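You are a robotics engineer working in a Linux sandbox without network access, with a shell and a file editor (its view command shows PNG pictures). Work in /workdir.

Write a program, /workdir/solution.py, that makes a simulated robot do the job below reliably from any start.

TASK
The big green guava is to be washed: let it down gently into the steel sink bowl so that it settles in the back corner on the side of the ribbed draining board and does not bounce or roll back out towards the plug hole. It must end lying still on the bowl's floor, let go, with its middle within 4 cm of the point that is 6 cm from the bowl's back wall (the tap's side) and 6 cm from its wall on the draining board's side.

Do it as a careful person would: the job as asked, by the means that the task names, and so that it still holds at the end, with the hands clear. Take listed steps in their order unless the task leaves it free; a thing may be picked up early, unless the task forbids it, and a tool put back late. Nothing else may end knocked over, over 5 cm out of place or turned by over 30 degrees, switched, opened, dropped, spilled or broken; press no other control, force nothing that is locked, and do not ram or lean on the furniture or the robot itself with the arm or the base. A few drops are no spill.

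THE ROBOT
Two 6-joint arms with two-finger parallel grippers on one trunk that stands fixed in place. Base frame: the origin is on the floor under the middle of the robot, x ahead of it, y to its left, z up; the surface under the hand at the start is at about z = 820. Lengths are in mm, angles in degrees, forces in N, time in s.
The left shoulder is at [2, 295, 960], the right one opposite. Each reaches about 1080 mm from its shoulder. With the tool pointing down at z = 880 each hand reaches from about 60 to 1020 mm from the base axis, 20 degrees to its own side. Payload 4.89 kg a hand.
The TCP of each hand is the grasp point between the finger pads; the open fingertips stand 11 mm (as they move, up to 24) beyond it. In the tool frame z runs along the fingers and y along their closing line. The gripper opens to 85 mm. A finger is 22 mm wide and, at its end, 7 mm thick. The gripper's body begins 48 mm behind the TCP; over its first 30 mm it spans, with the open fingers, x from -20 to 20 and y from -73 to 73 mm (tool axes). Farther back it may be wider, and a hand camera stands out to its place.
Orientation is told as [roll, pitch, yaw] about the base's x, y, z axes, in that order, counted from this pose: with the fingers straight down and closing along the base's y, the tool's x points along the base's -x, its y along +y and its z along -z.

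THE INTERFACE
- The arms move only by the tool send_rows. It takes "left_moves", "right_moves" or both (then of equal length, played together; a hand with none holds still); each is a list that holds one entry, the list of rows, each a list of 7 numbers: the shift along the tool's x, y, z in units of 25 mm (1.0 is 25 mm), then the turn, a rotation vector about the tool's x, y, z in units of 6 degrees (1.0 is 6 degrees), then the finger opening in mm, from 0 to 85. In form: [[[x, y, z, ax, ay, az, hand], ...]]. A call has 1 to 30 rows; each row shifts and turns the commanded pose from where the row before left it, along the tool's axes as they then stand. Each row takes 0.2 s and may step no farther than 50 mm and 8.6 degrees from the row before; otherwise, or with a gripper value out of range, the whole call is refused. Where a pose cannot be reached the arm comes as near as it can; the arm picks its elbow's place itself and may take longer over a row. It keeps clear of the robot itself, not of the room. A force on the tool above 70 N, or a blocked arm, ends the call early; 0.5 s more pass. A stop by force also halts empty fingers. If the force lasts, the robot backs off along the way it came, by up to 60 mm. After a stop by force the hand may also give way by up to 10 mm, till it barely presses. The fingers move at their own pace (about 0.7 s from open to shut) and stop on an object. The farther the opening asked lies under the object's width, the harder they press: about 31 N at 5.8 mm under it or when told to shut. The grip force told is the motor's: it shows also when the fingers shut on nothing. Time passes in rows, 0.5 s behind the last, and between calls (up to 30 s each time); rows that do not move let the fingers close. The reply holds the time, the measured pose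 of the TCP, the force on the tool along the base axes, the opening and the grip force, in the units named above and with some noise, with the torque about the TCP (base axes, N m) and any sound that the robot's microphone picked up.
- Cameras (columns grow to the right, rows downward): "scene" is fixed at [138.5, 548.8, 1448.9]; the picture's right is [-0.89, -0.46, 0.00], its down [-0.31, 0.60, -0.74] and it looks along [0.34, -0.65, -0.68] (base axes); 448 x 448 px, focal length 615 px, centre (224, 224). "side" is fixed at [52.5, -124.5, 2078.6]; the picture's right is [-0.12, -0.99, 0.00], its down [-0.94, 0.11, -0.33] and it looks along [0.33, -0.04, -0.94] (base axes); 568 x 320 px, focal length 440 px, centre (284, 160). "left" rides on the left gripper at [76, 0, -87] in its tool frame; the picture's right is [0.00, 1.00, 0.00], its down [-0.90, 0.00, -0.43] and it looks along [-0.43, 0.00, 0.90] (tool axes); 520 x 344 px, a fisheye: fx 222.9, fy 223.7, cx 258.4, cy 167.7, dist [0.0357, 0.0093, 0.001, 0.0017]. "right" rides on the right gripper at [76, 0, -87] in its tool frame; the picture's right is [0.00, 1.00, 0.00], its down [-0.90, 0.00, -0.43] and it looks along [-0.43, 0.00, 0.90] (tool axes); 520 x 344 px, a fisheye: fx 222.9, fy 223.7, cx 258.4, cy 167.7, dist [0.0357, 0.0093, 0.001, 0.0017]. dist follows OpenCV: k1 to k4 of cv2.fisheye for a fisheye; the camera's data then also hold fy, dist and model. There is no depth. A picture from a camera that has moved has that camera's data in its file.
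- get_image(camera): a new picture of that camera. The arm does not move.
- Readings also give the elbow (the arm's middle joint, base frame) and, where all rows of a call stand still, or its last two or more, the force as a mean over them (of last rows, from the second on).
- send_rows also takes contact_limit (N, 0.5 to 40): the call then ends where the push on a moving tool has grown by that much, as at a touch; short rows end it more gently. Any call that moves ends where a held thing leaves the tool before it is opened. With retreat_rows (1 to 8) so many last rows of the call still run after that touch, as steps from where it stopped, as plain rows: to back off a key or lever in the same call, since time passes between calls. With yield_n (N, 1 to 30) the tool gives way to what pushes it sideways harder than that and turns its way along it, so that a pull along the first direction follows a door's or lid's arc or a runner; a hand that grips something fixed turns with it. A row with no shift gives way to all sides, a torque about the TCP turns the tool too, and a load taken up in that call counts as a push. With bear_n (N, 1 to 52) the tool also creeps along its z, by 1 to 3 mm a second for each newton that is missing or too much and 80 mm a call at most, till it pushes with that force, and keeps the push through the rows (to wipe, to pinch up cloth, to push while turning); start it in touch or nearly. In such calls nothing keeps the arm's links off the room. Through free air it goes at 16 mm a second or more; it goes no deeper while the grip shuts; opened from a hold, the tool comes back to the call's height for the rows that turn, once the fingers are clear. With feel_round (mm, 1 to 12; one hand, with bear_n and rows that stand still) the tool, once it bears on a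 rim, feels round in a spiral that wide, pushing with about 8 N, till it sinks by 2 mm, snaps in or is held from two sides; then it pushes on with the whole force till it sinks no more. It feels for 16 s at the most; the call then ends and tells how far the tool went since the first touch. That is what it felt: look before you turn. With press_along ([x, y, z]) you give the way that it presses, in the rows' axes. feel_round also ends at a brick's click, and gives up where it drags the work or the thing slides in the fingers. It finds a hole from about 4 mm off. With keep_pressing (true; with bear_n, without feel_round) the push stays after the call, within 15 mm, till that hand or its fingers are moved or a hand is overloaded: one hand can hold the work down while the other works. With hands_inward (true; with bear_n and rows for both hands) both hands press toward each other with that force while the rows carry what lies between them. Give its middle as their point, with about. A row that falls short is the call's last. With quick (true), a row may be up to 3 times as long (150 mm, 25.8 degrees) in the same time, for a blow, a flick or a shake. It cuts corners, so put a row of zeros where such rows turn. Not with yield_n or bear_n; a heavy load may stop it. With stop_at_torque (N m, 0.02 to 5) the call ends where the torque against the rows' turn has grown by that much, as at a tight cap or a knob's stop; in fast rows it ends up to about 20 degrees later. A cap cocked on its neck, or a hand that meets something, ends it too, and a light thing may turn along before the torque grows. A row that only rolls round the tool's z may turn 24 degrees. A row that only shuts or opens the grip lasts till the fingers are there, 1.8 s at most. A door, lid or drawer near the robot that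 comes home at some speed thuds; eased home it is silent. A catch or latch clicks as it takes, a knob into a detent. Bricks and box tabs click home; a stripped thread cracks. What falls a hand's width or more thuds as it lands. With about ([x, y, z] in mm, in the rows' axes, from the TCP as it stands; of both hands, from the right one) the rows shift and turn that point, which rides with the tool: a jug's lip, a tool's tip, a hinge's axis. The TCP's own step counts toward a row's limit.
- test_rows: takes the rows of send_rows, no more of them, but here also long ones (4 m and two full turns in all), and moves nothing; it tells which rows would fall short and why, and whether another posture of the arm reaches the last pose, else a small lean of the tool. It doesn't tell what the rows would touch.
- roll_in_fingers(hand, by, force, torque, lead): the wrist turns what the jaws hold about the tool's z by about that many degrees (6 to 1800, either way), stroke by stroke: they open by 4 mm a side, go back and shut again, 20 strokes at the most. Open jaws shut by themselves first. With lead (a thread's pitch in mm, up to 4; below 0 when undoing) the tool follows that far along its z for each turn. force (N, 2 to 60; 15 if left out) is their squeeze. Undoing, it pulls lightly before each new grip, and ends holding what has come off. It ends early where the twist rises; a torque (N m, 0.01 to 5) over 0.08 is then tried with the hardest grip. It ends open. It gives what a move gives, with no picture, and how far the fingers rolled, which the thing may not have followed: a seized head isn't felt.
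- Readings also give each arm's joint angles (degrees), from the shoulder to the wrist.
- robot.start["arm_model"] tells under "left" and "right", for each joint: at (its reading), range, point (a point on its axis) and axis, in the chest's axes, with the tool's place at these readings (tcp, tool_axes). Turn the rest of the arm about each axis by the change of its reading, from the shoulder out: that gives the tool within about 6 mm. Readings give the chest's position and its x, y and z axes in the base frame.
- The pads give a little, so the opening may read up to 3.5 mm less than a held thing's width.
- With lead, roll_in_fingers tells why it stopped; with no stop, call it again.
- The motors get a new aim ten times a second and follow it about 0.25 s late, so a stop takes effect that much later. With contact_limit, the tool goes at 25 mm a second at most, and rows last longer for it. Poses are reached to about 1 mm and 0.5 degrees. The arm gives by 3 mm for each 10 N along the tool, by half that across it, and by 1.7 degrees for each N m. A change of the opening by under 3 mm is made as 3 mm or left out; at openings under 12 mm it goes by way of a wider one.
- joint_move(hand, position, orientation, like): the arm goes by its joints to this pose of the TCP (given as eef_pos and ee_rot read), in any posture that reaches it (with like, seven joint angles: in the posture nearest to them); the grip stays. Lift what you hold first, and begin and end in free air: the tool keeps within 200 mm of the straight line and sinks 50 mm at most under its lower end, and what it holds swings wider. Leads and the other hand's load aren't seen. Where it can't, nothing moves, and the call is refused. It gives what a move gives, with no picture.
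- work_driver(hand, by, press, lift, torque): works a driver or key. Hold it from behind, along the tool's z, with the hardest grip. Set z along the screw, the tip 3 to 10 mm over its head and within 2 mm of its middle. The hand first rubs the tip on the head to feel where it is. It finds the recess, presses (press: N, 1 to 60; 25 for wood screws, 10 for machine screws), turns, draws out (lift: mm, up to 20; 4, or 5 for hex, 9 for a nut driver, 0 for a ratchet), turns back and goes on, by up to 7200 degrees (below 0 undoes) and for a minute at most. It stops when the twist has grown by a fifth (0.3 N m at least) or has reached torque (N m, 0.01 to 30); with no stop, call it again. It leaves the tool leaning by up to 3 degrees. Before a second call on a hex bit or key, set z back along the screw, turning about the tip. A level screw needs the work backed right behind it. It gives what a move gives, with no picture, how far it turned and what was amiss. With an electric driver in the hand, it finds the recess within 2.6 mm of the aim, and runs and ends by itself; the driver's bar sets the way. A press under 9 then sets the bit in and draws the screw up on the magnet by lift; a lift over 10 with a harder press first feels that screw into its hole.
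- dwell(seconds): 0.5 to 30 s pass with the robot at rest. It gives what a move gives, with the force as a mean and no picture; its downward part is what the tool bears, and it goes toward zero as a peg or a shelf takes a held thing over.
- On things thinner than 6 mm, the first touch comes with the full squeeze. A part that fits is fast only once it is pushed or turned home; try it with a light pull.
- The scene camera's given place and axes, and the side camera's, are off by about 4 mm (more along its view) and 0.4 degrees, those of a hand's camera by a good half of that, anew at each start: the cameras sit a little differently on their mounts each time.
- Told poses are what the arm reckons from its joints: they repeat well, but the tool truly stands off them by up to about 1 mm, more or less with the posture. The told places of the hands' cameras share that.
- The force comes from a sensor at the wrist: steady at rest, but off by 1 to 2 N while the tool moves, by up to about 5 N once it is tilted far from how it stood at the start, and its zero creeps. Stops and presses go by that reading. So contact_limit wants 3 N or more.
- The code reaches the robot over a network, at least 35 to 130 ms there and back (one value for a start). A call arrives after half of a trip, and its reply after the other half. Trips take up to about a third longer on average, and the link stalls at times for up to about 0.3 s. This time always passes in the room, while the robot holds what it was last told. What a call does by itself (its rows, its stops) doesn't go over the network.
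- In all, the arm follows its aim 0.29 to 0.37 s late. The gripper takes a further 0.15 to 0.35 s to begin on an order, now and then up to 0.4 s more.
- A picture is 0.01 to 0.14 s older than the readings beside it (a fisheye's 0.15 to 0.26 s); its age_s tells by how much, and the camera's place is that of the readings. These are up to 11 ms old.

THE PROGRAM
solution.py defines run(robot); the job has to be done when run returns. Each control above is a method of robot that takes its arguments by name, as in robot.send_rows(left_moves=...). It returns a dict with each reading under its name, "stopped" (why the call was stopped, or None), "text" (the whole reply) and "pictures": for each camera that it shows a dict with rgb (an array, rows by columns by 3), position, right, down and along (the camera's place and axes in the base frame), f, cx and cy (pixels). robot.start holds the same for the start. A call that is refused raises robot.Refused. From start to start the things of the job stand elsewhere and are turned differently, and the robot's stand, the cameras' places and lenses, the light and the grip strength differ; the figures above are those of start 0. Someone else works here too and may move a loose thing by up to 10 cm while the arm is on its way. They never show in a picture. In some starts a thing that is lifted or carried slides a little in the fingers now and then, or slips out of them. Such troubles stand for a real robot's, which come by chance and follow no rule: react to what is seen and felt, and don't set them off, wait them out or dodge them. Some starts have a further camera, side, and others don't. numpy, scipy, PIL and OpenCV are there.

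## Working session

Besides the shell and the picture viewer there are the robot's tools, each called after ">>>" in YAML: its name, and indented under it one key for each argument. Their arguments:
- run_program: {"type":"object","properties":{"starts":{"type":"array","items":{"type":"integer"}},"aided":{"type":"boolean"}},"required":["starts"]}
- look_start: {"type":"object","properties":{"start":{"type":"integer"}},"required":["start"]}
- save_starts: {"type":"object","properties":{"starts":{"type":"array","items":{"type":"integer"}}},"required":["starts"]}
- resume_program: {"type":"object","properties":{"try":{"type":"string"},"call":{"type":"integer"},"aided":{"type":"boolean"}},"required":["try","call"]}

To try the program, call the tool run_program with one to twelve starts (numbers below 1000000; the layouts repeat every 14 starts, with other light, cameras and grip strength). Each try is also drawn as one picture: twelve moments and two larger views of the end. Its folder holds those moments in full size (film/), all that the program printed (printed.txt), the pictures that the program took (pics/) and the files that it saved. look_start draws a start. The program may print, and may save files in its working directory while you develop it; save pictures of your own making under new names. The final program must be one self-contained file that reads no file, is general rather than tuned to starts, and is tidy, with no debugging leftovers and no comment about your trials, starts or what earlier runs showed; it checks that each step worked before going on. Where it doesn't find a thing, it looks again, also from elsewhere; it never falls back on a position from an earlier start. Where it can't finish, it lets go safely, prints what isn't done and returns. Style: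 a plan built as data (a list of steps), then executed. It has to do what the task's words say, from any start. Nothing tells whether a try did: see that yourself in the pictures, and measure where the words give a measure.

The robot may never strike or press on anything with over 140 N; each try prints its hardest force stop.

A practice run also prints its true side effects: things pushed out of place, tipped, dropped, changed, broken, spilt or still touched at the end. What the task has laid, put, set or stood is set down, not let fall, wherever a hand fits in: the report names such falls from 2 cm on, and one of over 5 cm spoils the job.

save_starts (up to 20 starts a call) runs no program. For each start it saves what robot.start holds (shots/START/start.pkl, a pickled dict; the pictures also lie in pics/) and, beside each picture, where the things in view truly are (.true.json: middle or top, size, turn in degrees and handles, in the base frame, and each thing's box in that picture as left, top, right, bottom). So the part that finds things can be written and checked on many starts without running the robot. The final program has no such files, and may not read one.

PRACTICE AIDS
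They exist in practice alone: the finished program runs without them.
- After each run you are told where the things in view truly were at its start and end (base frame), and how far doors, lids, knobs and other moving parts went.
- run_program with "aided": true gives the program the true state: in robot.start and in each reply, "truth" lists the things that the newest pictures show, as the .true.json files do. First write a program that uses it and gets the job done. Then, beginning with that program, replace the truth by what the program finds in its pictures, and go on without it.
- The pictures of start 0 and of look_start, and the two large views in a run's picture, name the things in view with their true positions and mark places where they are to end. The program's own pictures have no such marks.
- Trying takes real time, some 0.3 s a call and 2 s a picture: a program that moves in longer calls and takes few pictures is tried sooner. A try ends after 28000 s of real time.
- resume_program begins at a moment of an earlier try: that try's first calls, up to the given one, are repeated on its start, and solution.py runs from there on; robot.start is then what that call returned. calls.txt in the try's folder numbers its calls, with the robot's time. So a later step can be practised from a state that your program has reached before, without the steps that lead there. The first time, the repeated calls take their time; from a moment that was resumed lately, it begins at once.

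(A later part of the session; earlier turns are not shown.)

View /workdir/m1.png

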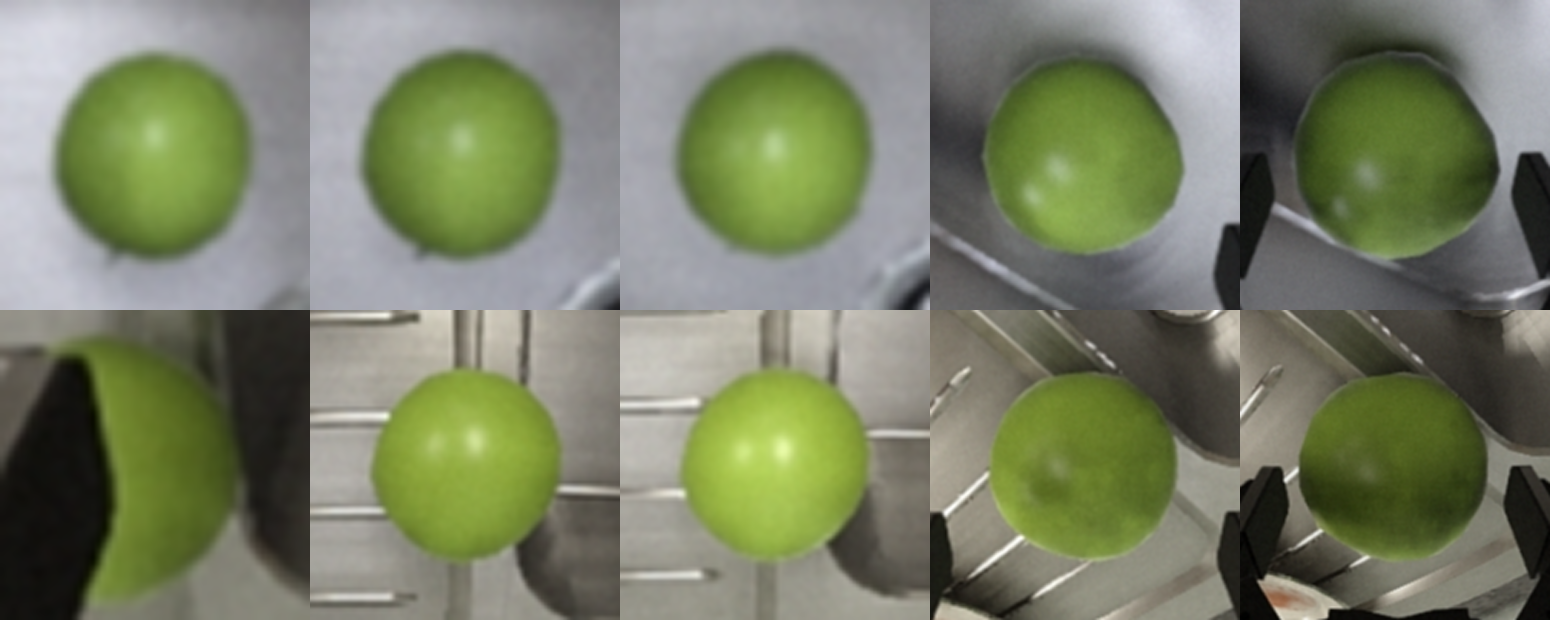

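```bash
cd /workdir; ls; wc -l v2.py; cat v2.py | sed -n 1,420p
```

```text
a.png
b.png
camlib.py
exp1.py
exphead.py
inj_drop.py
kin.py
m1.png
m1.py
m2.py
m3.py
mont.py
pics
runs
sheet.py
sheet_left.png
sheet_right.png
sheet_scene.png
sheet_side.png
shots
sinkfit.py
solution.py
spy.py
start0
t1.py
t2.py
t3.py
t4.py
t5.py
t6.py
t7.py
v1.py
v2.py
705 v2.py
"""Lower the guava into the sink bowl's back corner beside the draining board.

The hand cameras find the bowl and the guava. The right hand takes the guava with the
wrist leaning, so that the fingers fit into the corner, and lowers it until it feels the floor.

Units are mm, degrees, N and s. Everything is planned in the sink's frame: the origin is the
middle of the bowl at the height of its rim, x points to the tap, y away from the draining
board, z up. A pose is [x, y, z, yaw, lean]; lean tips the wrist towards the hand's camera.
"""
import itertools
from collections import namedtuple

import cv2
import numpy as np
from scipy.ndimage import binary_opening, gaussian_filter
from scipy.spatial.distance import cdist
from scipy.spatial.transform import Rotation

# The sink unit, in its own frame.
RIM_HALF = np.array([185.0, 215.0])
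FLOOR_HALF = np.array([173.0, 202.5])
EDGE_ROUNDING = 2.0                      # the edges show this far inside the walls
CORNER_RADIUS = 45.0
DEPTH = 170.0
COUNTER_Z = 822.0                        # roughly, in the base frame; the fit corrects it
WORKTOP = ((-290.0, 290.0), (-680.0, 290.0))
KITCHEN_WALL_X = 335.0
TAP_TUBES = (
    ([(235, 0, 0), (235, 0, 253), (207, 0, 320), (140, 0, 348), (73, 0, 320), (45, 0, 253),
      (45, 0, 205)], 14.0),
    ([(235, 0, 0), (235, 0, 70), (235, -50, 50), (235, -68, 150)], 22.0),
)

# The guava and its goal.
GUAVA_RADIUS = 36.0
ON_TOP_Z = 31.0
ON_FLOOR_Z = 35.0 - DEPTH
GOAL = np.array([RIM_HALF[0] - 60.0, 60.0 - RIM_HALF[1], ON_FLOOR_Z])
GOAL_TOLERANCE = 25.0                    # leaves room for the cameras' error within 40 mm

# The hands.
OPEN, NARROWEST = 85.0, 58.0
GRIP_FORCES = (10.0, 13.0)               # least and wanted; the fruit bruises in a hard grip
GRIP_RATE = 2.4                          # N gained for each mm that the fingers close on it
HOLDING_FORCE = 2.5
CORNER_YAW, CORNER_LEAN = -45.0, 10.0
WRIST_ROLL = 162.0                       # how far the hand may turn from the arm's bearing
STANDOFF = 65.0
TOUCH = 4.0
TRAVEL_Z = 65.0
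FRONT_LANE_X = -85.0                     # an upright hand passes in front of the spout here
SNUG, ROOMY = 5.0, 12.0                  # least and wanted clearance
PARKING = np.array([-150.0, 330.0, 290.0, 0.0, 0.0])
LOOKOUTS = (
    np.array([-50.0, -130.0, 220.0, 0.0, 0.0]),
    np.array([20.0, -340.0, 240.0, 0.0, 0.0]),
    np.array([-90.0, 60.0, 200.0, 0.0, 0.0]),
    np.array([-120.0, -420.0, 260.0, 0.0, 0.0]),
)
MAX_SETBACKS = 8

TOOL_DOWN = np.diag([-1.0, 1.0, -1.0])


class Setback(Exception):
    """A step's check failed; the plan goes back and tries again."""


# ---------------------------------------------------------------- geometry

def unit(vectors):
    return vectors / np.linalg.norm(vectors, axis=-1, keepdims=True)


def about_z(degrees):
    return Rotation.from_rotvec(np.multiply.outer(np.radians(degrees), [0, 0, 1])).as_matrix()


def tool_axes(poses):
    angles = np.stack([-poses[..., 4], poses[..., 3]], axis=-1)
    return Rotation.from_euler("yz", angles, degrees=True).as_matrix() @ TOOL_DOWN


def shifted(pose, offset):
    return pose + np.r_[offset, 0.0, 0.0]


def backed_off(pose, distance):
    return shifted(pose, -distance * tool_axes(pose)[:, 2])


def raised(pose, height):
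    return shifted(pose, [0.0, 0.0, max(0.0, height - pose[2])])


def subdivide(way, step, turn=6.0):
    """Points or poses along a polyline, without its first one."""
    pieces = []
    for a, b in itertools.pairwise(np.asarray(way, float)):
        count = max(np.linalg.norm((b - a)[:3]) / step, np.linalg.norm((b - a)[3:]) / turn)
        pieces.extend(np.linspace(a, b, int(np.ceil(count)) + 1)[1:])
    return np.array(pieces or [way[-1]], float)


def tube(corners, radius, step):
    """Spheres [x, y, z, radius] along a polyline."""
    centres = np.vstack([corners[0], subdivide(corners, step)])
    return np.c_[centres, np.full(len(centres), radius)]


def inside_bowl(points):
    """How far points lie inside the bowl's walls at their height (negative outside)."""
    share = np.clip(-points[..., 2:3] / DEPTH, 0.0, 1.0)
    over = np.abs(points[..., :2]) - (RIM_HALF + share * (FLOOR_HALF - RIM_HALF) - CORNER_RADIUS)
    return (CORNER_RADIUS - np.linalg.norm(np.maximum(over, 0.0), axis=-1)
            - np.minimum(over.max(axis=-1), 0.0))


def lattice(centre, spans, steps):
    axes = [np.arange(-span, span + 1e-6, step) for span, step in zip(spans, steps)]
    return centre + np.stack(np.meshgrid(*axes, indexing="ij"), axis=-1).reshape(-1, len(axes))


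def climb(score, best, stages):
    """Coarse-to-fine search; a stage is (spans, steps, width of the edge looked for)."""
    for spans, steps, reach in stages:
        candidates = lattice(best, spans, steps)
        best = candidates[score(candidates, reach).argmax()]
    return best


class Frame:
    """A level frame, given in the base frame by [x, y, z, yaw]."""

    def __init__(self, place=(0.0, 0.0, 0.0, 0.0)):
        self.place = np.array(place, float)
        self.axes = about_z(self.place[3])

    def point(self, base_point):
        return (np.asarray(base_point) - self.place[:3]) @ self.axes

    def vector(self, base_vector):
        return np.asarray(base_vector) @ self.axes


# ---------------------------------------------------------------- seeing

class View:
    """A hand camera's picture, as brightness and guava colour at points of a frame."""

    def __init__(self, picture, frame):
        self.position = frame.point(picture["position"])
        self.axes = frame.vector([picture[name] for name in ("right", "down", "along")]).T
        self.focal = np.array([picture["f"], picture["fy"]])
        self.centre = np.array([picture["cx"], picture["cy"]])
        self.distortion = np.r_[np.asarray(picture["dist"])[::-1], 1.0]
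        rgb = cv2.GaussianBlur(np.asarray(picture["rgb"], np.float32), (0, 0), 0.8)
        midtones = rgb[(rgb[..., 1] > 40) & (rgb[..., 1] < 230)]
        if len(midtones):
            rgb /= np.median(midtones / midtones[:, 1:2], axis=0).clip(0.7, 1.4)
        hue = cv2.cvtColor(rgb, cv2.COLOR_RGB2HSV)[..., 0]
        strength = (rgb[..., 1] - rgb[..., 2]) / (rgb[..., 1] + rgb[..., 2] + 10.0)
        green = np.clip(strength / 0.4, 0.0, 1.0) * np.interp(hue, [55, 68, 102, 118], [0, 1, 1, 0])
        self.green = green.astype(np.float32)
        self.bright = np.log(rgb.mean(axis=2) + 15.0).astype(np.float32)
        self.warm = 2.0 * np.log((rgb[..., 0] + 15.0) / (rgb[..., 1:].mean(axis=2) + 15.0))

    def read(self, layer, points):
        """The layer's values where the points show; NaN outside the picture."""
        local = (points.reshape(-1, 3) - self.position) @ self.axes
        sideways = np.maximum(np.linalg.norm(local[:, :2], axis=1), 1e-9)
        angle = np.minimum(np.arctan2(sideways, local[:, 2]), 1.5)
        radius = angle * np.polyval(self.distortion, angle ** 2)
        pixels = self.centre + self.focal * local[:, :2] * (radius / sideways)[:, None]
        padded = np.pad(pixels, ((0, -len(pixels) % 1024), (0, 0))).astype(np.float32)
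        values = cv2.remap(layer, padded.reshape(-1, 1024, 2), None, cv2.INTER_LINEAR,
                           borderMode=cv2.BORDER_CONSTANT, borderValue=np.nan)
        return values.ravel()[:len(pixels)].reshape(points.shape[:-1])


def bowl_edges():
    """Points along the straight edges of the rim and the floor, and their outward normals."""
    points, normals = [], []
    for (half, z), axis, side in itertools.product(
            ((RIM_HALF, 0.0), (FLOOR_HALF, -DEPTH)), (0, 1), (-1, 1)):
        for along in np.linspace(-1, 1, 12) * (half[1 - axis] - CORNER_RADIUS):
            normal = side * np.eye(3)[axis]
            points.append(normal * (half[axis] - EDGE_ROUNDING) + along * np.eye(3)[1 - axis]
                          + [0, 0, z])
            normals.append(normal)
    return np.array(points), np.array(normals)


def bowl_match(view, places, reach):
    """How well the bowl's edges show in the view, for each place [x, y, z, yaw]."""
    points, normals = bowl_edges()
    probes = np.concatenate([points - reach * normals, points, points + reach * normals])
    probes = probes @ about_z(places[:, 3]).transpose(0, 2, 1) + places[:, None, :3]
    bright = view.read(view.bright, probes).reshape(len(places), 3, -1, 4)
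    steps = np.nan_to_num(np.diff(bright, axis=1)).mean(axis=-1)
    return np.sqrt(np.linalg.norm(steps, axis=1)).mean(axis=-1)


def find_bowl(picture):
    """The bowl's place [x, y, z, yaw] in the base frame, or None."""
    view = View(picture, Frame())
    below = np.r_[view.position[:2] + [120.0, 0.0], COUNTER_Z, 0.0]
    places = lattice(below, (200, 240, 0, 12), (8, 8, 1, 4))
    matches = np.concatenate([bowl_match(view, part, 9.0) for part in np.array_split(places, 8)])
    stages = (((8, 8, 24, 3), (4, 4, 8, 1), 6.0),
              ((4, 4, 8, 1), (2, 2, 4, 0.5), 4.0),
              ((2, 2, 4, 0.5), (0.5, 0.5, 2, 0.25), 3.0))
    fits = []
    for _ in range(4):
        seed = places[matches.argmax()]
        fits.append(climb(lambda p, reach: bowl_match(view, p, reach), seed, stages))
        matches[np.linalg.norm(places[:, :2] - seed[:2], axis=1) < 30.0] = 0.0
    quality = bowl_match(view, np.array(fits), 3.0)
    best = fits[quality.argmax()]
    rivals = [match for fit, match in zip(fits, quality) if np.linalg.norm((fit - best)[:2]) > 20.0]
    return best if quality.max() > max([0.35, *(1.1 * match for match in rivals)]) else None


def guava_match(view, centres, reach):
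    """How well a green ball's outline shows in the view (0 to 1), for each centre."""
    towards = view.position - centres
    distance = np.linalg.norm(towards, axis=1)
    across = unit(np.cross(towards, [0.3, 1.0, 0.0]))
    upward = unit(np.cross(towards, across))
    angles = np.linspace(0, 2 * np.pi, 48, endpoint=False)[None, :, None]
    spokes = np.cos(angles) * across[:, None] + np.sin(angles) * upward[:, None]
    outline = GUAVA_RADIUS / np.sqrt(np.maximum(1 - (GUAVA_RADIUS / distance) ** 2, 0.1))
    radii = np.stack([0.55 * outline, outline - reach, outline + reach])
    rings = centres[None, :, None] + radii[:, :, None, None] * spokes
    green, bright = view.read(view.green, rings), view.read(view.bright, rings[1:])
    edge = np.maximum(green[1] - green[2], 0.0) + 0.6 * np.abs(bright[0] - bright[1])
    return np.nan_to_num(green[0] * green[1] * np.tanh(1.5 * edge)).mean(axis=1)


def fit_guava(views, guess):
    """The centre near the guess and at its height that fits all views; the worst view's match."""
    def score(centres, reach):
        return sum(guava_match(view, centres, reach) for view in views)

    stages = (((16, 16, 0), (4, 4, 1), 6.0), ((4, 4, 0), (2, 2, 1), 4.0), ((2, 2, 0), (1, 1, 1), 3.0))
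    centre = climb(score, guess, stages)
    return centre, min(guava_match(view, centre[None], 4.0)[0] for view in views)


def find_guava(view):
    """The guava's centre, resting on the worktop or in the bowl, or None."""
    xs, ys = (np.arange(low, high, 10.0) for low, high in WORKTOP)
    seeds = np.array(list(itertools.product(xs, ys, (ON_TOP_Z, ON_FLOOR_Z))))
    room = inside_bowl(seeds)
    seeds = seeds[np.where(seeds[:, 2] > 0, room < 10.0, room > GUAVA_RADIUS - 12.0)]
    seeds = seeds[view.read(view.green, seeds) > 0.25]
    fits = [fit_guava([view], level[guava_match(view, level, 9.0).argmax()])
            for level in (seeds[seeds[:, 2] > 0], seeds[seeds[:, 2] < 0]) if len(level)]
    centre, match = max(fits, key=lambda fit: fit[1], default=(None, 0.0))
    return centre if match > 0.3 else None


def find_clutter(views, guava):
    """Points on the things that stand round the guava, from the parallax between the views."""
    ground = lattice(guava[:2], (150, 150), (1.5, 1.5)).reshape(201, 201, 2)
    heights, agreement, on_edge = np.arange(-8.0, 90.0, 4.0), [], []
    for z in heights:
        points = np.dstack([ground, np.full(ground.shape[:2], z)])
        layers = np.nan_to_num([[view.read(view.bright, points), view.read(view.warm, points)]
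                                for view in views])
        detail = layers - gaussian_filter(layers, (0, 0, 2, 2))
        shared = (detail.mean(axis=0) ** 2).sum(axis=0)
        total = gaussian_filter((detail ** 2).mean(axis=0).sum(axis=0), 3.0)
        agreement.append(gaussian_filter(shared, 3.0) / (total + 1e-4))
        on_edge.append(shared > total)
    agreement = np.array(agreement)
    level, best = agreement.argmax(axis=0), agreement.max(axis=0)
    standing = binary_opening((best > 0.75) & (best > agreement[heights < 6.0].max(axis=0) + 0.08),
                              iterations=2)
    standing &= np.take_along_axis(np.array(on_edge), level[None], axis=0)[0]
    standing &= np.linalg.norm(ground - guava[:2], axis=2) > GUAVA_RADIUS + 13.0
    points = np.dstack([ground, heights[level]])[::2, ::2][standing[::2, ::2]]
    return points[inside_bowl(points) < -20.0]


# ---------------------------------------------------------------- keeping clear

def hand_spheres(opening):
    """The gripper, its camera and the wrist as spheres in the tool's frame."""
    pad, knuckle = opening / 2, 68.5 - 0.39 * (OPEN - opening)
    parts = [tube([(x, side * (pad + 3), 8), (x, side * (pad + 5), -12), (x, side * knuckle, -37),
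                   (x, side * 63, -85)], 5.0, 9.0)
             for x, side in itertools.product((-7.5, 7.5), (-1, 1))]
    parts.append(tube([(-40, -12, -110), (-40, 12, -110)], 16.0, 12.0))
    parts.append(tube([(76, -8, -95), (76, 8, -95)], 23.0, 16.0))
    parts.append(tube([(0, 0, -92), (0, 0, -262)], 43.0, 25.0))
    return np.vstack(parts)


class Room:
    """Tells how close the right arm comes to the sink, the tap and the things about."""

    def __init__(self, start, frame):
        model, chest = start["arm_model"]["right"], np.array(start["chest axes"])
        joints = np.flatnonzero(np.any(model["axis"], axis=1))
        self.pivots = frame.point(np.array(model["point"])[joints] @ chest + start["chest position"])
        self.hinges = unit(frame.vector(np.array(model["axis"])[joints] @ chest))
        self.tcp = frame.point(np.array(model["tcp"]) @ chest + start["chest position"])
        self.tool_z = frame.vector(np.array(model["tool_axes"])[2] @ chest)
        self.tap = np.vstack([tube(corners, radius, 15.0) for corners, radius in TAP_TUBES])
        self.clutter = np.empty((0, 3))

    def joint_points(self, poses):
        """A point on each joint's axis, shoulder first, with the tool at the poses."""
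        aim_z, turns = tool_axes(poses)[:, :, 2], np.zeros((len(poses), 5))
        for _ in range(20):
            rotation, shift = np.tile(np.eye(3), (len(poses), 1, 1)), np.zeros((len(poses), 3))
            pivots, hinges = [], []
            for pivot, hinge, turn in zip(self.pivots, self.hinges, turns.T):
                pivots.append(rotation @ pivot + shift)
                hinges.append(rotation @ hinge)
                rotation = rotation @ Rotation.from_rotvec(np.outer(turn, hinge)).as_matrix()
                shift = pivots[-1] - rotation @ pivot
            pivots, hinges = np.stack(pivots, axis=1), np.stack(hinges, axis=1)
            tcp, tool_z = rotation @ self.tcp + shift, rotation @ self.tool_z
            miss = np.c_[poses[:, :3] - tcp, 300.0 * (aim_z - tool_z)]
            if np.abs(miss).max() < 0.5:
                break
            jacobian = np.concatenate([np.cross(hinges, tcp[:, None] - pivots),
                                       300.0 * np.cross(hinges, tool_z[:, None])], axis=2)
            change = (miss[:, None] @ np.linalg.pinv(jacobian))[:, 0]
            turns += change / np.maximum(1.0, np.abs(change).max(axis=1, keepdims=True) / 0.4)
        return pivots

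    def arm_spheres(self, poses):
        """The wrist's links and the forearm as spheres, with a margin; one set for each pose."""
        elbow, forearm_end, bend = self.joint_points(poses)[:, 2:].transpose(1, 0, 2)
        wrist = poses[:, :3] - 242.0 * tool_axes(poses)[:, :, 2]
        links = ((wrist, bend, (0.4, 0.8, 1.2), 50.0),
                 (bend, forearm_end, (0.3, 0.6, 1.25), 55.0),
                 (forearm_end, elbow, (0.0,), 77.0),
                 (forearm_end, elbow, (0.15, 0.3, 0.45, 0.6, 0.8), 55.0))
        return np.stack([np.c_[a + share * (b - a), np.full(len(poses), radius)]
                         for a, b, shares, radius in links for share in shares], axis=1)

    def clearance(self, way, opening, loaded=False):
        """The smallest gap along a way; a way of one pose gives the gap there."""
        poses = subdivide(way, 12.0)
        hand = hand_spheres(opening)
        if loaded:
            hand = np.vstack([hand, [0.0, 0.0, 0.0, GUAVA_RADIUS]])
        arm = self.arm_spheres(poses)
        centres = hand[:, :3] @ tool_axes(poses).transpose(0, 2, 1) + poses[:, None, :3]
        centres = np.concatenate([centres, arm[..., :3]], axis=1).reshape(-1, 3)
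        radii = np.tile(np.r_[hand[:, 3], arm[0, :, 3]], len(poses))
        room, z = inside_bowl(centres), centres[:, 2]
        gaps = [np.where(z > 0, np.hypot(np.maximum(room, 0.0), z), np.minimum(room, z + DEPTH)),
                KITCHEN_WALL_X - centres[:, 0],
                (cdist(centres, self.tap[:, :3]) - self.tap[:, 3] - ROOMY).min(axis=1)]
        if len(self.clutter):
            above = np.maximum(z[:, None] - self.clutter[:, 2], 0.0)
            gaps.append(np.hypot(cdist(centres[:, :2], self.clutter[:, :2]), above).min(axis=1))
        return (np.min(gaps, axis=0) - radii).min()

    def freest(self, ways, opening, loaded=False):
        """The first roomy way, or else the one with the most room; and its clearance."""
        best = None, -np.inf
        for way in ways:
            gap = self.clearance(way, opening, loaded)
            if gap > best[1] + 1.0:
                best = way, gap
            if gap >= ROOMY:
                break
        return best

    def shaft(self, low, opening, loaded=False):
        """A way from the travel height down to a pose: straight, or else beside the spout."""
        asides = [(0, 0, 0)] + [size * np.array(side) for size in (40.0, 90.0, 150.0)
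                                for side in ((-1, 0, 0), (0, -1, 0), (0, 1, 0), (-0.7, -0.7, 0))]
        ways = ([raised(shifted(low, aside), TRAVEL_Z), shifted(low, aside), low] for aside in asides)
        return self.freest(ways, opening, loaded)

    def route(self, start, goal, opening, loaded=False):
        """A free way between two poses, and its clearance."""
        def ways():
            yield [start, goal]
            up = self.shaft(start, opening, loaded)[0][::-1]
            down = self.shaft(goal, opening, loaded)[0]
            for height in TRAVEL_Z + np.array([0.0, 35.0, 70.0, 130.0]):
                first, last = raised(up[-1], height), raised(down[0], height)
                lane = [np.r_[min(FRONT_LANE_X, end[0]), end[1:3], 0.0, 0.0] for end in (first, last)]
                yield [*up, first, last, *down]
                yield [*up, first, *lane, last, *down]

        return self.freest(ways(), opening, loaded)

    def grasp(self, guava):
        """The pose that takes the guava with the most room, and its clearance.

        The corner's own attitude comes first, as it sets the guava down the way up it lay.
        """
        ahead, left, _ = guava - self.pivots[0]
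        bearing = np.degrees(np.arctan2(left, ahead))
        yaws = sorted((yaw for yaw in np.arange(-135.0, 181.0, 15.0) if abs(yaw - bearing) < WRIST_ROLL),
                      key=lambda yaw: abs(yaw - CORNER_YAW))
        best = None, -np.inf
        for off_centre, lean, yaw in itertools.product((0.0, 6.0), (CORNER_LEAN, 0.0, 18.0, 27.0), yaws):
            pose = np.r_[guava, yaw, lean]
            pose = shifted(pose, off_centre * tool_axes(pose)[:, 0])
            ready = backed_off(pose, STANDOFF)
            gap = self.clearance([ready, pose], OPEN)
            if gap > best[1] + 2.0:
                gap = min(gap, self.shaft(ready, OPEN)[1])
            if gap > best[1] + 2.0:
                best = pose, gap
            if gap >= ROOMY:
                return pose, gap
        return best

    def landing(self, opening):
```

```bash
cd /workdir; cat v2.py | sed -n 421,1000p
```

```text
        """The pose nearest to the goal at which the hand can open, or None."""
        for outward, lean in itertools.product(np.arange(0.0, 20.0), (CORNER_LEAN, 0.0)):
            pose = np.r_[GOAL + [-outward, outward, 0.0], CORNER_YAW, lean]
            if self.clearance([backed_off(pose, STANDOFF), pose], opening) >= SNUG:
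                return pose
        return None


# ---------------------------------------------------------------- moving

class Hands:
    """Moves the hands and takes their pictures, in the terms of a frame."""

    def __init__(self, robot):
        self.robot, self.readings, self.frame = robot, robot.start, Frame()
        self.opening = {"left": OPEN, "right": OPEN}

    def pose(self, hand="right"):
        _, pitch, yaw = self.readings[f"{hand}_ee_rot"]
        yaw = (yaw - self.frame.place[3] + 160.0) % 360.0 - 160.0
        return np.r_[self.frame.point(self.readings[f"{hand}_eef_pos"]), yaw, -pitch]

    def width(self):
        return self.readings["right_grip_width"]

    def grip_force(self):
        return self.readings["right_gripper_force"]

    def holding(self):
        return self.grip_force() > HOLDING_FORCE and self.width() > self.opening["right"] + 0.5

    def follow(self, way, step, hand="right", **options):
        """Go through the poses at `step` mm a row; tells why the hand stopped early, if it did."""
        position = self.pose(hand)[:3]
        turned = Rotation.from_euler("xyz", self.readings[f"{hand}_ee_rot"], degrees=True)
        axes = self.frame.axes.T @ turned.as_matrix() @ TOOL_DOWN
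        poses, rows = subdivide([self.pose(hand), *way], step), []
        for pose, next_axes in zip(poses, tool_axes(poses)):
            turn = Rotation.from_matrix(axes.T @ next_axes).as_rotvec(degrees=True)
            rows.append(np.r_[(pose[:3] - position) @ axes / 25.0, turn / 6.0, self.opening[hand]].tolist())
            position, axes = pose[:3], next_axes
        for first in range(0, len(rows), 30):
            self.readings = self.robot.send_rows(**{f"{hand}_moves": [rows[first:first + 30]]}, **options)
            if self.readings["stopped"]:
                break
        return self.readings["stopped"]

    def move(self, way, step=25.0, hand="right", **options):
        stopped = self.follow(way, step, hand, **options)
        if stopped:
            raise Setback(f"the {hand} hand's move ended early ({stopped})")
        if np.linalg.norm((self.pose(hand) - way[-1])[:3]) > 8.0:
            raise Setback(f"the {hand} hand fell short of its aim")

    def grip(self, opening):
        self.opening["right"] = float(opening)
        for _ in range(3):
            self.readings = self.robot.send_rows(right_moves=[[[0.0] * 6 + [self.opening["right"]]] * 4])
            if not self.readings["stopped"]:
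                break

    def squeeze(self):
        """Close the fingers in the smallest steps they make, until they press just firmly enough."""
        least, wanted = GRIP_FORCES
        while self.grip_force() < least and self.opening["right"] > NARROWEST:
            self.grip(self.opening["right"] - max(3.1, (wanted - self.grip_force()) / GRIP_RATE))

    def wait(self, seconds):
        self.readings = self.robot.dwell(seconds=seconds)

    def picture(self, hand="right"):
        return self.robot.get_image(camera=hand)["pictures"][hand]

    def view(self, hand="right"):
        return View(self.picture(hand), self.frame)


# ---------------------------------------------------------------- the job

class Job:
    """The steps of the plan, with what they have found so far."""

    def __init__(self, robot):
        self.start, self.hands = robot.start, Hands(robot)
        self.left_start = self.hands.pose("left")
        self.room = self.guava = self.grasp = self.landing = self.release_opening = None

    def set_frame(self, place):
        self.hands.frame = Frame(place)
        self.room = Room(self.start, self.hands.frame)

    def travel(self, goal):
        loaded = self.hands.holding()
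        way, gap = self.room.route(self.hands.pose(), goal, self.hands.width(), loaded)
        if gap < min(SNUG, self.room.clearance(way[:1], self.hands.width(), loaded) - 2.0):
            raise Setback("no free way for the right arm")
        self.hands.move(way[1:], step=15.0 if loaded or goal[2] < TRAVEL_Z else 25.0)

    def locate_bowl(self):
        for offset in ((0, 0, 0), (-45, 0, 25), (-45, -70, 50), (-45, 70, 50)):
            self.hands.move([shifted(self.left_start, offset)], hand="left")
            place = find_bowl(self.hands.picture("left"))
            if place is not None:
                return self.set_frame(place)
        raise Setback("the sink bowl is not in sight")

    def park_left_hand(self):
        pose = self.hands.pose("left")
        in_front = np.r_[min(pose[0], PARKING[0]), pose[1], PARKING[2:]]
        self.hands.move([in_front, PARKING], hand="left")

    def confirm_bowl(self):
        sightings = [self.hands.frame.place]
        for offset in ((0, 0, 0), (-40, 70, 20), (-40, 130, -20)):
            self.travel(shifted(LOOKOUTS[0], offset))
            place = find_bowl(self.hands.picture())
            if place is None:
                continue
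            for earlier in sightings:
                if np.abs(place - earlier).max() < 20.0:
                    return self.set_frame((place + earlier) / 2)
            sightings.append(place)
        raise Setback("no two pictures agree on the bowl's place")

    def locate_guava(self):
        if self.hands.opening["right"] < OPEN:
            self.hands.grip(OPEN)
        for lookout in LOOKOUTS:
            self.travel(lookout)
            self.guava = find_guava(self.hands.view())
            if self.guava is not None:
                return
        raise Setback("the guava is not in sight")

    def inspect_guava(self):
        if self.guava[2] > 0:
            above = np.r_[self.guava[0], min(self.guava[1], -200.0), 225.0, 0.0, 0.0]
        else:
            above = np.r_[FRONT_LANE_X, np.clip(self.guava[1], -100.0, 40.0), 150.0, 0.0, 0.0]
        views = []
        for offset in ((0, 30, 0), (0, -30, 0), (-55, -30, 0)):
            self.travel(shifted(above, offset))
            views.append(self.hands.view())
        guess = find_guava(views[-1])
        if guess is None:
            raise Setback("the guava is no longer where it was seen")
        centre, match = fit_guava(views, guess)
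        if match < 0.3 or np.linalg.norm((centre - self.guava)[:2]) > 60.0:
            raise Setback("the guava has moved")
        self.guava = centre
        if centre[2] > 0:
            self.room.clutter = find_clutter(views, centre)

    def approach_guava(self):
        self.grasp, gap = self.room.grasp(self.guava)
        if gap < 1.0:
            raise Setback("the hand finds no room round the guava")
        self.travel(backed_off(self.grasp, STANDOFF))
        centre, match = fit_guava([self.hands.view()], self.guava)
        if match < 0.25 or np.linalg.norm(centre - self.guava) > 12.0:
            raise Setback("the guava has moved")
        self.grasp, self.guava = shifted(self.grasp, centre - self.guava), centre

    def take_guava(self):
        ready = backed_off(self.grasp, STANDOFF)
        self.hands.follow([backed_off(self.grasp, 50.0), self.grasp], 4.0, contact_limit=TOUCH)
        centre, match = fit_guava([self.hands.view()], self.guava)
        if match > 0.15 and np.linalg.norm(centre - self.hands.pose()[:3]) < 14.0:
            self.hands.squeeze()
            if self.hands.holding():
                return
            self.hands.grip(OPEN)
        self.hands.move([ready], step=10.0)
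        raise Setback("the guava did not come between the fingers")

    def lift_guava(self):
        self.hands.move([backed_off(self.hands.pose(), 28.0)], step=6.0)
        self.check_hold()

    def carry_to_corner(self):
        self.release_opening = min(OPEN, self.hands.width() + 10.0)
        self.landing = self.room.landing(self.release_opening)
        if self.landing is None:
            raise Setback("the hand finds no room in the corner")
        self.travel(backed_off(self.landing, STANDOFF))
        self.check_hold()

    def lower_to_floor(self):
        """A touch above the floor's height counts only if it repeats further from the walls."""
        aim, last_touch = self.landing, np.inf
        self.hands.follow([backed_off(aim, 22.0)], 4.0, contact_limit=TOUCH)
        for _ in range(4):
            self.check_hold()
            touched = self.hands.follow([backed_off(aim, -13.0)], 1.0, contact_limit=TOUCH)
            self.check_hold()
            pose = self.hands.pose()
            if not touched:
                break
            if pose[2] < ON_FLOOR_Z + 6.0 or abs(pose[2] - last_touch) < 1.5:
                return
            last_touch, aim = pose[2], shifted(aim, [-3.0, 3.0, 0.0])
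            self.hands.move([shifted(pose, [-3.0, 3.0, 4.0])], step=2.0)
        self.hands.move([backed_off(self.landing, STANDOFF)], step=8.0)
        raise Setback("the bowl's floor was not felt")

    def let_go(self):
        self.hands.grip(self.release_opening)
        self.hands.wait(1.0)
        if self.hands.width() < self.release_opening - 3.0:
            raise Setback("the fingers did not open")
        self.hands.move([backed_off(self.hands.pose(), STANDOFF)], step=4.0)

    def check_result(self):
        self.locate_guava()
        for _ in range(4):
            self.hands.wait(2.0)
            before, self.guava = self.guava, find_guava(self.hands.view())
            if self.guava is None:
                raise Setback("the guava is not in sight")
            if np.linalg.norm(self.guava - before) < 3.0:
                break
        else:
            raise Setback("the guava does not lie still")
        miss = np.linalg.norm(self.guava - GOAL)
        if miss > GOAL_TOLERANCE:
            raise Setback(f"the guava lies {miss:.0f} mm from its goal")
        print(f"The guava lies still in the corner, {miss:.0f} mm from its goal.")

    def check_hold(self):
        if not self.hands.holding():
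            raise Setback("the guava has left the fingers")

    def withdraw(self):
        """Set down whatever is held where the hand is, let go and lift the hand clear."""
        if self.room is None:
            return
        if self.hands.holding():
            pose = self.hands.pose()
            rest = ON_FLOOR_Z if inside_bowl(pose[:3]) > GUAVA_RADIUS else ON_TOP_Z
            self.hands.follow([np.r_[pose[:2], rest - 10.0, pose[3:]]], 2.0, contact_limit=TOUCH)
            self.hands.grip(min(OPEN, self.hands.width() + 10.0))
            self.hands.follow([backed_off(self.hands.pose(), STANDOFF)], 4.0)
        self.travel(LOOKOUTS[0])


Step = namedtuple("Step", "name action retry_from")

PLAN = [
    Step("find the bowl", Job.locate_bowl, "find the bowl"),
    Step("park the left hand", Job.park_left_hand, "park the left hand"),
    Step("confirm the bowl", Job.confirm_bowl, "confirm the bowl"),
    Step("find the guava", Job.locate_guava, "find the guava"),
    Step("inspect the guava", Job.inspect_guava, "find the guava"),
    Step("approach the guava", Job.approach_guava, "find the guava"),
    Step("take the guava", Job.take_guava, "find the guava"),
    Step("lift the guava", Job.lift_guava, "find the guava"),
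    Step("carry it to the corner", Job.carry_to_corner, "find the guava"),
    Step("lower it to the floor", Job.lower_to_floor, "find the guava"),
    Step("let it go", Job.let_go, "let it go"),
    Step("check where it lies", Job.check_result, "find the guava"),
]


def run(robot):
    job, names = Job(robot), [step.name for step in PLAN]
    index = setbacks = 0
    while index < len(PLAN):
        step = PLAN[index]
        try:
            step.action(job)
            index += 1
        except (Setback, robot.Refused) as setback:
            print(f"Could not {step.name}: {setback}.")
            setbacks += 1
            if setbacks > MAX_SETBACKS:
                break
            still_held = job.hands.holding() and step.retry_from == "find the guava"
            index = names.index("carry it to the corner" if still_held else step.retry_from)
    else:
        return
    try:
        job.withdraw()
    except (Setback, robot.Refused) as setback:
        print(f"Could not withdraw: {setback}.")
    print("Not done: " + ", ".join(names[index:]) + ".")
```

```bash
cd /workdir; cat spy.py; echo ------; cat inj_drop.py; ls runs | tail -30
```

```text
# ---- development wrapper
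import time as _time
np.set_printoptions(precision=1, suppress=True, linewidth=250)
_LOG = []
_STATE = {}
def _log(*a):
    _LOG.append(' '.join(str(x) for x in a))
def _short(v):
    if isinstance(v, tuple): return '(' + ', '.join(_short(x) for x in v) + ')'
    if isinstance(v, list): return f'list[{len(v)}]'
    if isinstance(v, np.ndarray) and v.size > 24: return f'array{v.shape}'
    if isinstance(v, (float, np.floating)): return f'{v:.2f}'
    return str(v).replace('\n', '')
def _watch(owner, name):
    f = owner[name] if isinstance(owner, dict) else getattr(owner, name)
    def g(*a, **k):
        _STATE['depth'] = _STATE.get('depth', 0) + 1
        t = _time.process_time()
        try: r = f(*a, **k)
        finally: _STATE['depth'] -= 1
        if not _STATE['depth']: _log('     ', name, _short(r), f'{_time.process_time() - t:.1f}s')
        return r
    if isinstance(owner, dict): owner[name] = g
    else: setattr(owner, name, g)
for _n in ('find_bowl', 'find_guava', 'fit_guava', 'find_clutter'): _watch(globals(), _n)
for _n in ('route', 'grasp', 'landing'): _watch(Room, _n)
class _Spy:
    def __init__(self, robot): self._r, self._n, self._o = robot, 0, np.zeros(3)
    def _note(self, r):
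        for t in r.get('truth') or []:
            if t['name'] == 'sink bowl inside': self._o = np.r_[t['top'][:2], 822.0]
        return [(np.array(t['centre']) - self._o).round() for t in r.get('truth') or [] if t['name'] == 'guava']
    def __getattr__(self, name):
        a = getattr(self._r, name)
        if name == 'start': self._note(a)
        if name not in ('send_rows', 'get_image', 'dwell'): return a
        def g(**k):
            r = a(**k); self._n += 1
            tr = self._note(r)
            rows = (k.get('right_moves') or k.get('left_moves') or [[]])[0]
            if name == 'get_image': _log(self._n, 'image', k['camera'], r.get('time'), 'true', *tr); return r
            snd = [l for l in r['text'].split('\n') if 'sound' in l or 'hear' in l]
            _log(self._n, name[:5], 'L' if 'left_moves' in k else 'R', len(rows), f'cmd {rows[-1][6]:.1f}' if rows else '', 't', r['time'],
                 np.array(r['right_eef_pos']) - self._o, r['right_ee_rot'], 'F', r['right_ft_force'], 'w', r['right_grip_width'], r['right_gripper_force'],
                 *tr, (r['stopped'] or '')[:90], *snd)
            return r
        return g
_run, _print = run, print
def print(*a):
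    _log('>>', *a); _print(*a)
def run(robot):
    try: _run(_Spy(robot))
    finally: open('log.txt', 'w').write('\n'.join(_LOG) + '\n')
------

_send = _Spy.__getattr__
def _inject(self, name):
    g = _send(self, name)
    if name != 'send_rows': return g
    def h(**k):
        rows = (k.get('right_moves') or [[]])[0]
        if not _STATE.get('dropped') and len(rows) > 12 and rows[0][6] < 78 and 'contact_limit' not in k:
            _STATE['dropped'] = True
            r = self._r.start
            share = (abs(r['left_eef_pos'][0] * 7.3 + r['right_eef_pos'][1] * 3.1) % 1.0)
            n = int((0.15 + 0.5 * share) * len(rows)); _log('INJECT at row', n, 'of', len(rows))
            k['right_moves'] = [[row if i < n else row[:6] + [82.0] for i, row in enumerate(rows)]]
        return g(**k)
    return h
_Spy.__getattr__ = _inject
007_start18
007_start21
007_start24
007_start3
007_start5
007_start6
007_start8
007_start9
008_start10
008_start11
008_start14
008_start16
008_start17
008_start7
009_start19
009_start20
009_start22
009_start23
009_start25
009_start26
009_start27
009_start28
010_start19
010_start23
010_start25
010_start29
010_start30
010_start31
010_start32
010_start33
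```

```bash
cd /workdir; ls runs/010_start23; cut -c1-230 runs/010_start23/log.txt | sed -n 1,110p
```

```text
calls.txt
film
film.png
log.txt
pics
printed.txt
solution.py
1 send_ L 1 cmd 85.0 t 1.6 [ -24.6 -414.   280.2] [0.0, 0.1, 0.0] F [0.1, 0.0, 0.0] w 85.3 0.2 [ -66. -293.   31.] 
2 image left None true [ -66. -293.   31.]
      find_bowl [555.6  70.3 822.    0. ] 1.4s
3 send_ L 19 cmd 85.0 t 7.6 [ -24.5 -414.   280.2] [0.0, 0.1, 0.0] F [-0.2, 0.0, -0.5] w 85.3 0.0 [ -66. -293.   31.] 
      route (list[2], 75.96) 0.0s
4 send_ R 12 cmd 85.0 t 10.7 [ -54.5 -130.9  219.8] [-0.2, 0.1, 0.0] F [0.2, -0.6, -0.2] w 85.3 0.0 [ -66. -293.   31.] 
5 image right None true [ -66. -293.   31.]
      find_bowl [554.5  67.1 822.    0.2] 1.4s
      route (list[2], 75.96) 0.0s
6 send_ R 1 cmd 85.0 t 13.1 [ -55.  -132.3  220.1] [0.0, 0.1, 0.0] F [0.2, -0.5, -0.4] w 85.3 0.0 [ -66. -293.   31.] 
7 image right None true [ -66. -293.   31.]
      find_guava [ -64. -296.   31.] 0.0s
      route (list[2], 83.79) 0.0s
8 send_ R 6 cmd 85.0 t 15.1 [ -68.4 -268.7  224.7] [0.2, -0.2, 0.1] F [0.2, -0.3, -0.4] w 85.3 0.1 [ -66. -293.   31.] 
9 image right None true [ -66. -293.   31.]
      route (list[2], 202.09) 0.0s
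10 send_ R 3 cmd 85.0 t 16.6 [ -68.1 -328.5  225.3] [0.2, -0.2, 0.1] F [0.3, 0.4, -1.0] w 85.3 0.2 [ -66. -293.   31.] 
11 image right None true [ -66. -293.   31.]
      route (list[2], 212.00) 0.0s
12 send_ R 3 cmd 85.0 t 18.0 [-122.5 -329.2  224.7] [-0.1, 0.2, 0.1] F [0.1, 0.1, -0.1] w 85.3 0.0 [ -66. -293.   31.] 
13 image right None true [ -66. -293.   31.]
      find_guava [ -64. -294.   31.] 0.0s
      fit_guava ([ -64. -295.   31.], 0.62) 0.0s
      find_clutter array(212, 3) 0.6s
      grasp ([ -64. -295.   31.  -45.   10.], 16.82) 0.0s
      route (list[2], 79.17) 0.0s
14 send_ R 8 cmd 85.0 t 21.0 [ -76.4 -288.7   94.9] [-0.1, -10.0, -44.6] F [0.1, 0.3, -0.2] w 85.3 0.0 [ -66. -293.   31.] 
15 image right None true [ -66. -293.   31.]
      fit_guava ([ -64. -291.   31.], 0.77) 0.0s
16 send_ R 17 cmd 85.0 t 25.2 [ -68.7 -294.2   32.2] [-0.1, -9.9, -45.0] F [0.5, -0.9, 0.2] w 85.3 0.1 [ -66. -293.   31.] 
17 image right None true [ -66. -293.   31.]
      fit_guava ([ -64. -292.   31.], 0.80) 0.0s
18 send_ R 4 cmd 79.6 t 27.2 [ -68.7 -294.1   32.3] [-0.1, -9.9, -45.0] F [0.8, -0.4, 0.5] w 80.3 0.0 [ -66. -293.   31.] 
19 send_ R 4 cmd 74.2 t 29.2 [ -68.6 -293.9   32.1] [-0.1, -9.9, -45.0] F [-0.4, -1.2, 1.0] w 74.8 1.2 [ -67. -295.   31.] 
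20 send_ R 4 cmd 69.3 t 31.1 [ -68.7 -293.3   33. ] [-0.1, -9.9, -45.0] F [0.2, 0.0, 1.5] w 71.9 9.7 [ -67. -295.   31.] 
21 send_ R 4 cmd 66.2 t 32.8 [ -68.7 -293.3   33.4] [-0.1, -9.9, -45.0] F [-0.2, 0.4, 3.9] w 70.8 15.1 [ -67. -295.   31.] 
22 send_ R 5 cmd 66.2 t 34.5 [ -72.  -290.1   59.9] [0.3, -10.1, -45.1] F [0.2, -0.4, -2.8] w 70.8 13.8 [ -70. -291.   57.] 
      landing [ 119. -149. -135.  -45.   10.] 0.0s
      route (list[8], 21.34) 0.0s
INJECT at row 16 of 27
23 send_ R 27 cmd 82.0 t 40.7 [ 105.9 -142.7  -71.1] [-0.4, -9.8, -45.0] F [-0.3, -0.1, 0.3] w 82.1 0.0 [ -66.  -88. -137.]  heard: thud
>> Could not carry it to the corner: the guava has left the fingers.
24 send_ R 4 cmd 85.0 t 42.2 [ 105.9 -142.7  -71.2] [-0.4, -9.8, -45.0] F [-0.2, 0.0, 0.3] w 84.7 0.1 [ -66.  -88. -137.] 
      route (list[2], 17.02) 0.0s
25 send_ R 14 cmd 85.0 t 45.8 [ -56.9 -133.3  219. ] [0.2, -0.3, 0.6] F [0.5, -0.3, -0.2] w 84.7 0.0 [ -66.  -88. -137.] 
26 image right None true [ -66.  -88. -137.]
      find_guava [ -67.  -90. -135.] 0.0s
      route (list[2], 60.24) 0.0s
27 send_ R 5 cmd 85.0 t 47.6 [-89.2 -62.8 149.6] [0.0, -0.1, 0.0] F [0.0, -0.6, 0.3] w 84.7 0.0 [ -66.  -88. -137.] 
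28 image right None true [ -66.  -88. -137.]
      route (list[2], 66.26) 0.0s
29 send_ R 3 cmd 85.0 t 49.1 [ -89.7 -122.6  150.8] [-0.2, 0.1, 0.0] F [0.4, 0.0, -0.3] w 84.7 0.0 [ -66.  -88. -137.] 
30 image right None true [ -66.  -88. -137.]
      route (list[2], 106.07) 0.0s
31 send_ R 3 cmd 85.0 t 50.5 [-144.4 -122.6  149.6] [0.2, 0.2, 0.0] F [0.6, -0.5, -0.1] w 84.7 0.0 [ -66.  -88. -137.] 
32 image right None true [ -66.  -88. -137.]
      find_guava [ -68.  -90. -135.] 0.0s
      fit_guava ([ -67.  -90. -135.], 0.79) 0.0s
      grasp ([ -67.  -90. -135.  -45.   10.], 17.86) 0.0s
      route (list[2], 17.76) 0.0s
33 send_ R 16 cmd 85.0 t 54.6 [-79.1 -85.  -70.8] [0.0, -10.2, -44.8] F [-0.1, -0.1, 0.2] w 84.7 0.0 [ -66.  -88. -137.] 
34 image right None true [ -66.  -88. -137.]
      fit_guava ([ -65.  -87. -135.], 0.79) 0.0s
35 send_ R 17 cmd 85.0 t 58.0 [ -72.3  -86.3 -113.4] [0.1, -10.3, -44.8] F [0.1, -0.3, -0.6] w 84.7 0.1 [ -68.  -90. -137.] stopped in row 14 (right hand): the force on the tool changed by as much as was asked; the
36 image right None true [ -67.  -90. -137.]
      fit_guava ([ -64.  -90. -135.], 0.76) 0.0s
37 send_ R 5 cmd 85.0 t 59.9 [-77.9 -82.1 -70.3] [-0.1, -9.6, -44.8] F [0.2, 0.3, -1.0] w 84.7 0.1 [ -67.  -89. -137.] 
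>> Could not take the guava: the guava did not come between the fingers.
      route (list[2], 24.39) 0.0s
38 send_ R 12 cmd 85.0 t 63.0 [ -55.6 -132.1  219.5] [0.0, -0.1, 0.2] F [0.2, 0.0, -1.2] w 84.7 0.1 [ -67.  -89. -137.] 
39 image right None true [ -67.  -89. -137.]
      find_guava [ -68.  -91. -135.] 0.0s
      route (list[2], 60.71) 0.0s
40 send_ R 5 cmd 85.0 t 64.9 [-89.3 -63.6 149.9] [-0.1, -0.1, 0.1] F [0.6, 0.1, -0.7] w 84.7 0.1 [ -67.  -89. -137.] 
41 image right None true [ -67.  -89. -137.]
      route (list[2], 66.79) 0.0s
42 send_ R 3 cmd 85.0 t 66.3 [ -89.8 -123.5  150.1] [0.1, -0.1, 0.1] F [0.2, -0.3, -0.5] w 84.7 0.0 [ -67.  -89. -137.] 
43 image right None true [ -67.  -89. -137.]
      route (list[2], 106.95) 0.0s
44 send_ R 3 cmd 85.0 t 67.7 [-145.3 -123.   150.3] [-0.1, 0.2, 0.1] F [0.8, -0.1, 0.0] w 84.7 0.1 [ -67.  -89. -137.] 
45 image right None true [ -67.  -89. -137.]
      find_guava [ -68.  -91. -135.] 0.0s
      fit_guava ([ -68.  -91. -135.], 0.79) 0.0s
      grasp ([ -68.  -91. -135.  -45.   10.], 16.89) 0.0s
      route (list[2], 16.89) 0.0s
46 send_ R 16 cmd 85.0 t 71.8 [-79.9 -85.4 -70.2] [0.0, -10.1, -44.9] F [0.0, -0.3, 0.4] w 84.7 0.1 [ -67.  -89. -137.] 
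47 image right None true [ -67.  -89. -137.]
      fit_guava ([ -67.  -88. -135.], 0.80) 0.0s
48 send_ R 17 cmd 85.0 t 75.2 [ -74.3  -87.7 -112.1] [0.1, -10.1, -44.8] F [0.2, 0.6, -0.1] w 85.3 0.1 [ -67.  -90. -137.] stopped in row 13 (right hand): the force on the tool changed by as much as was asked; the
49 image right None true [ -67.  -90. -137.]
      fit_guava ([ -65.  -90. -135.], 0.79) 0.0s
50 send_ R 5 cmd 85.0 t 77.0 [-80.4 -82.3 -70.7] [0.0, -10.2, -44.8] F [0.4, -0.2, -1.1] w 84.7 0.0 [ -67.  -90. -137.] 
>> Could not take the guava: the guava did not come between the fingers.
      route (list[2], 21.14) 0.0s
51 send_ R 12 cmd 85.0 t 80.1 [ -53.9 -134.5  220. ] [0.5, 0.4, 0.0] F [-0.1, -0.4, -0.7] w 84.7 0.1 [ -67.  -90. -137.] 
52 image right None true [ -67.  -90. -137.]
      find_guava [ -69.  -91. -135.] 0.0s
      route (list[2], 60.71) 0.0s
53 send_ R 5 cmd 85.0 t 81.9 [-89.2 -63.6 149.4] [-0.1, -0.1, -0.1] F [-0.5, -0.3, -0.7] w 84.7 0.1 [ -67.  -90. -137.] 
54 image right None true [ -67.  -90. -137.]
      route (list[2], 66.73) 0.0s
55 send_ R 3 cmd 85.0 t 83.4 [ -89.5 -123.2  150.6] [0.1, -0.1, 0.4] F [0.8, 0.4, -0.7] w 84.7 0.2 [ -67.  -90. -137.] 
56 image right None true [ -67.  -90. -137.]
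      route (list[2], 106.55) 0.0s
57 send_ R 3 cmd 85.0 t 84.8 [-144.8 -123.9  149.8] [-0.1, 0.2, 0.0] F [0.4, 0.3, -0.8] w 84.7 0.0 [ -67.  -90. -137.] 
58 image right None true [ -67.  -90. -137.]
      find_guava [ -68.  -91. -135.] 0.0s
      fit_guava ([ -68.  -91. -135.], 0.80) 0.0s
      grasp ([ -68.  -91. -135.  -45.   10.], 16.89) 0.0s
      route (list[2], 16.89) 0.0s
```

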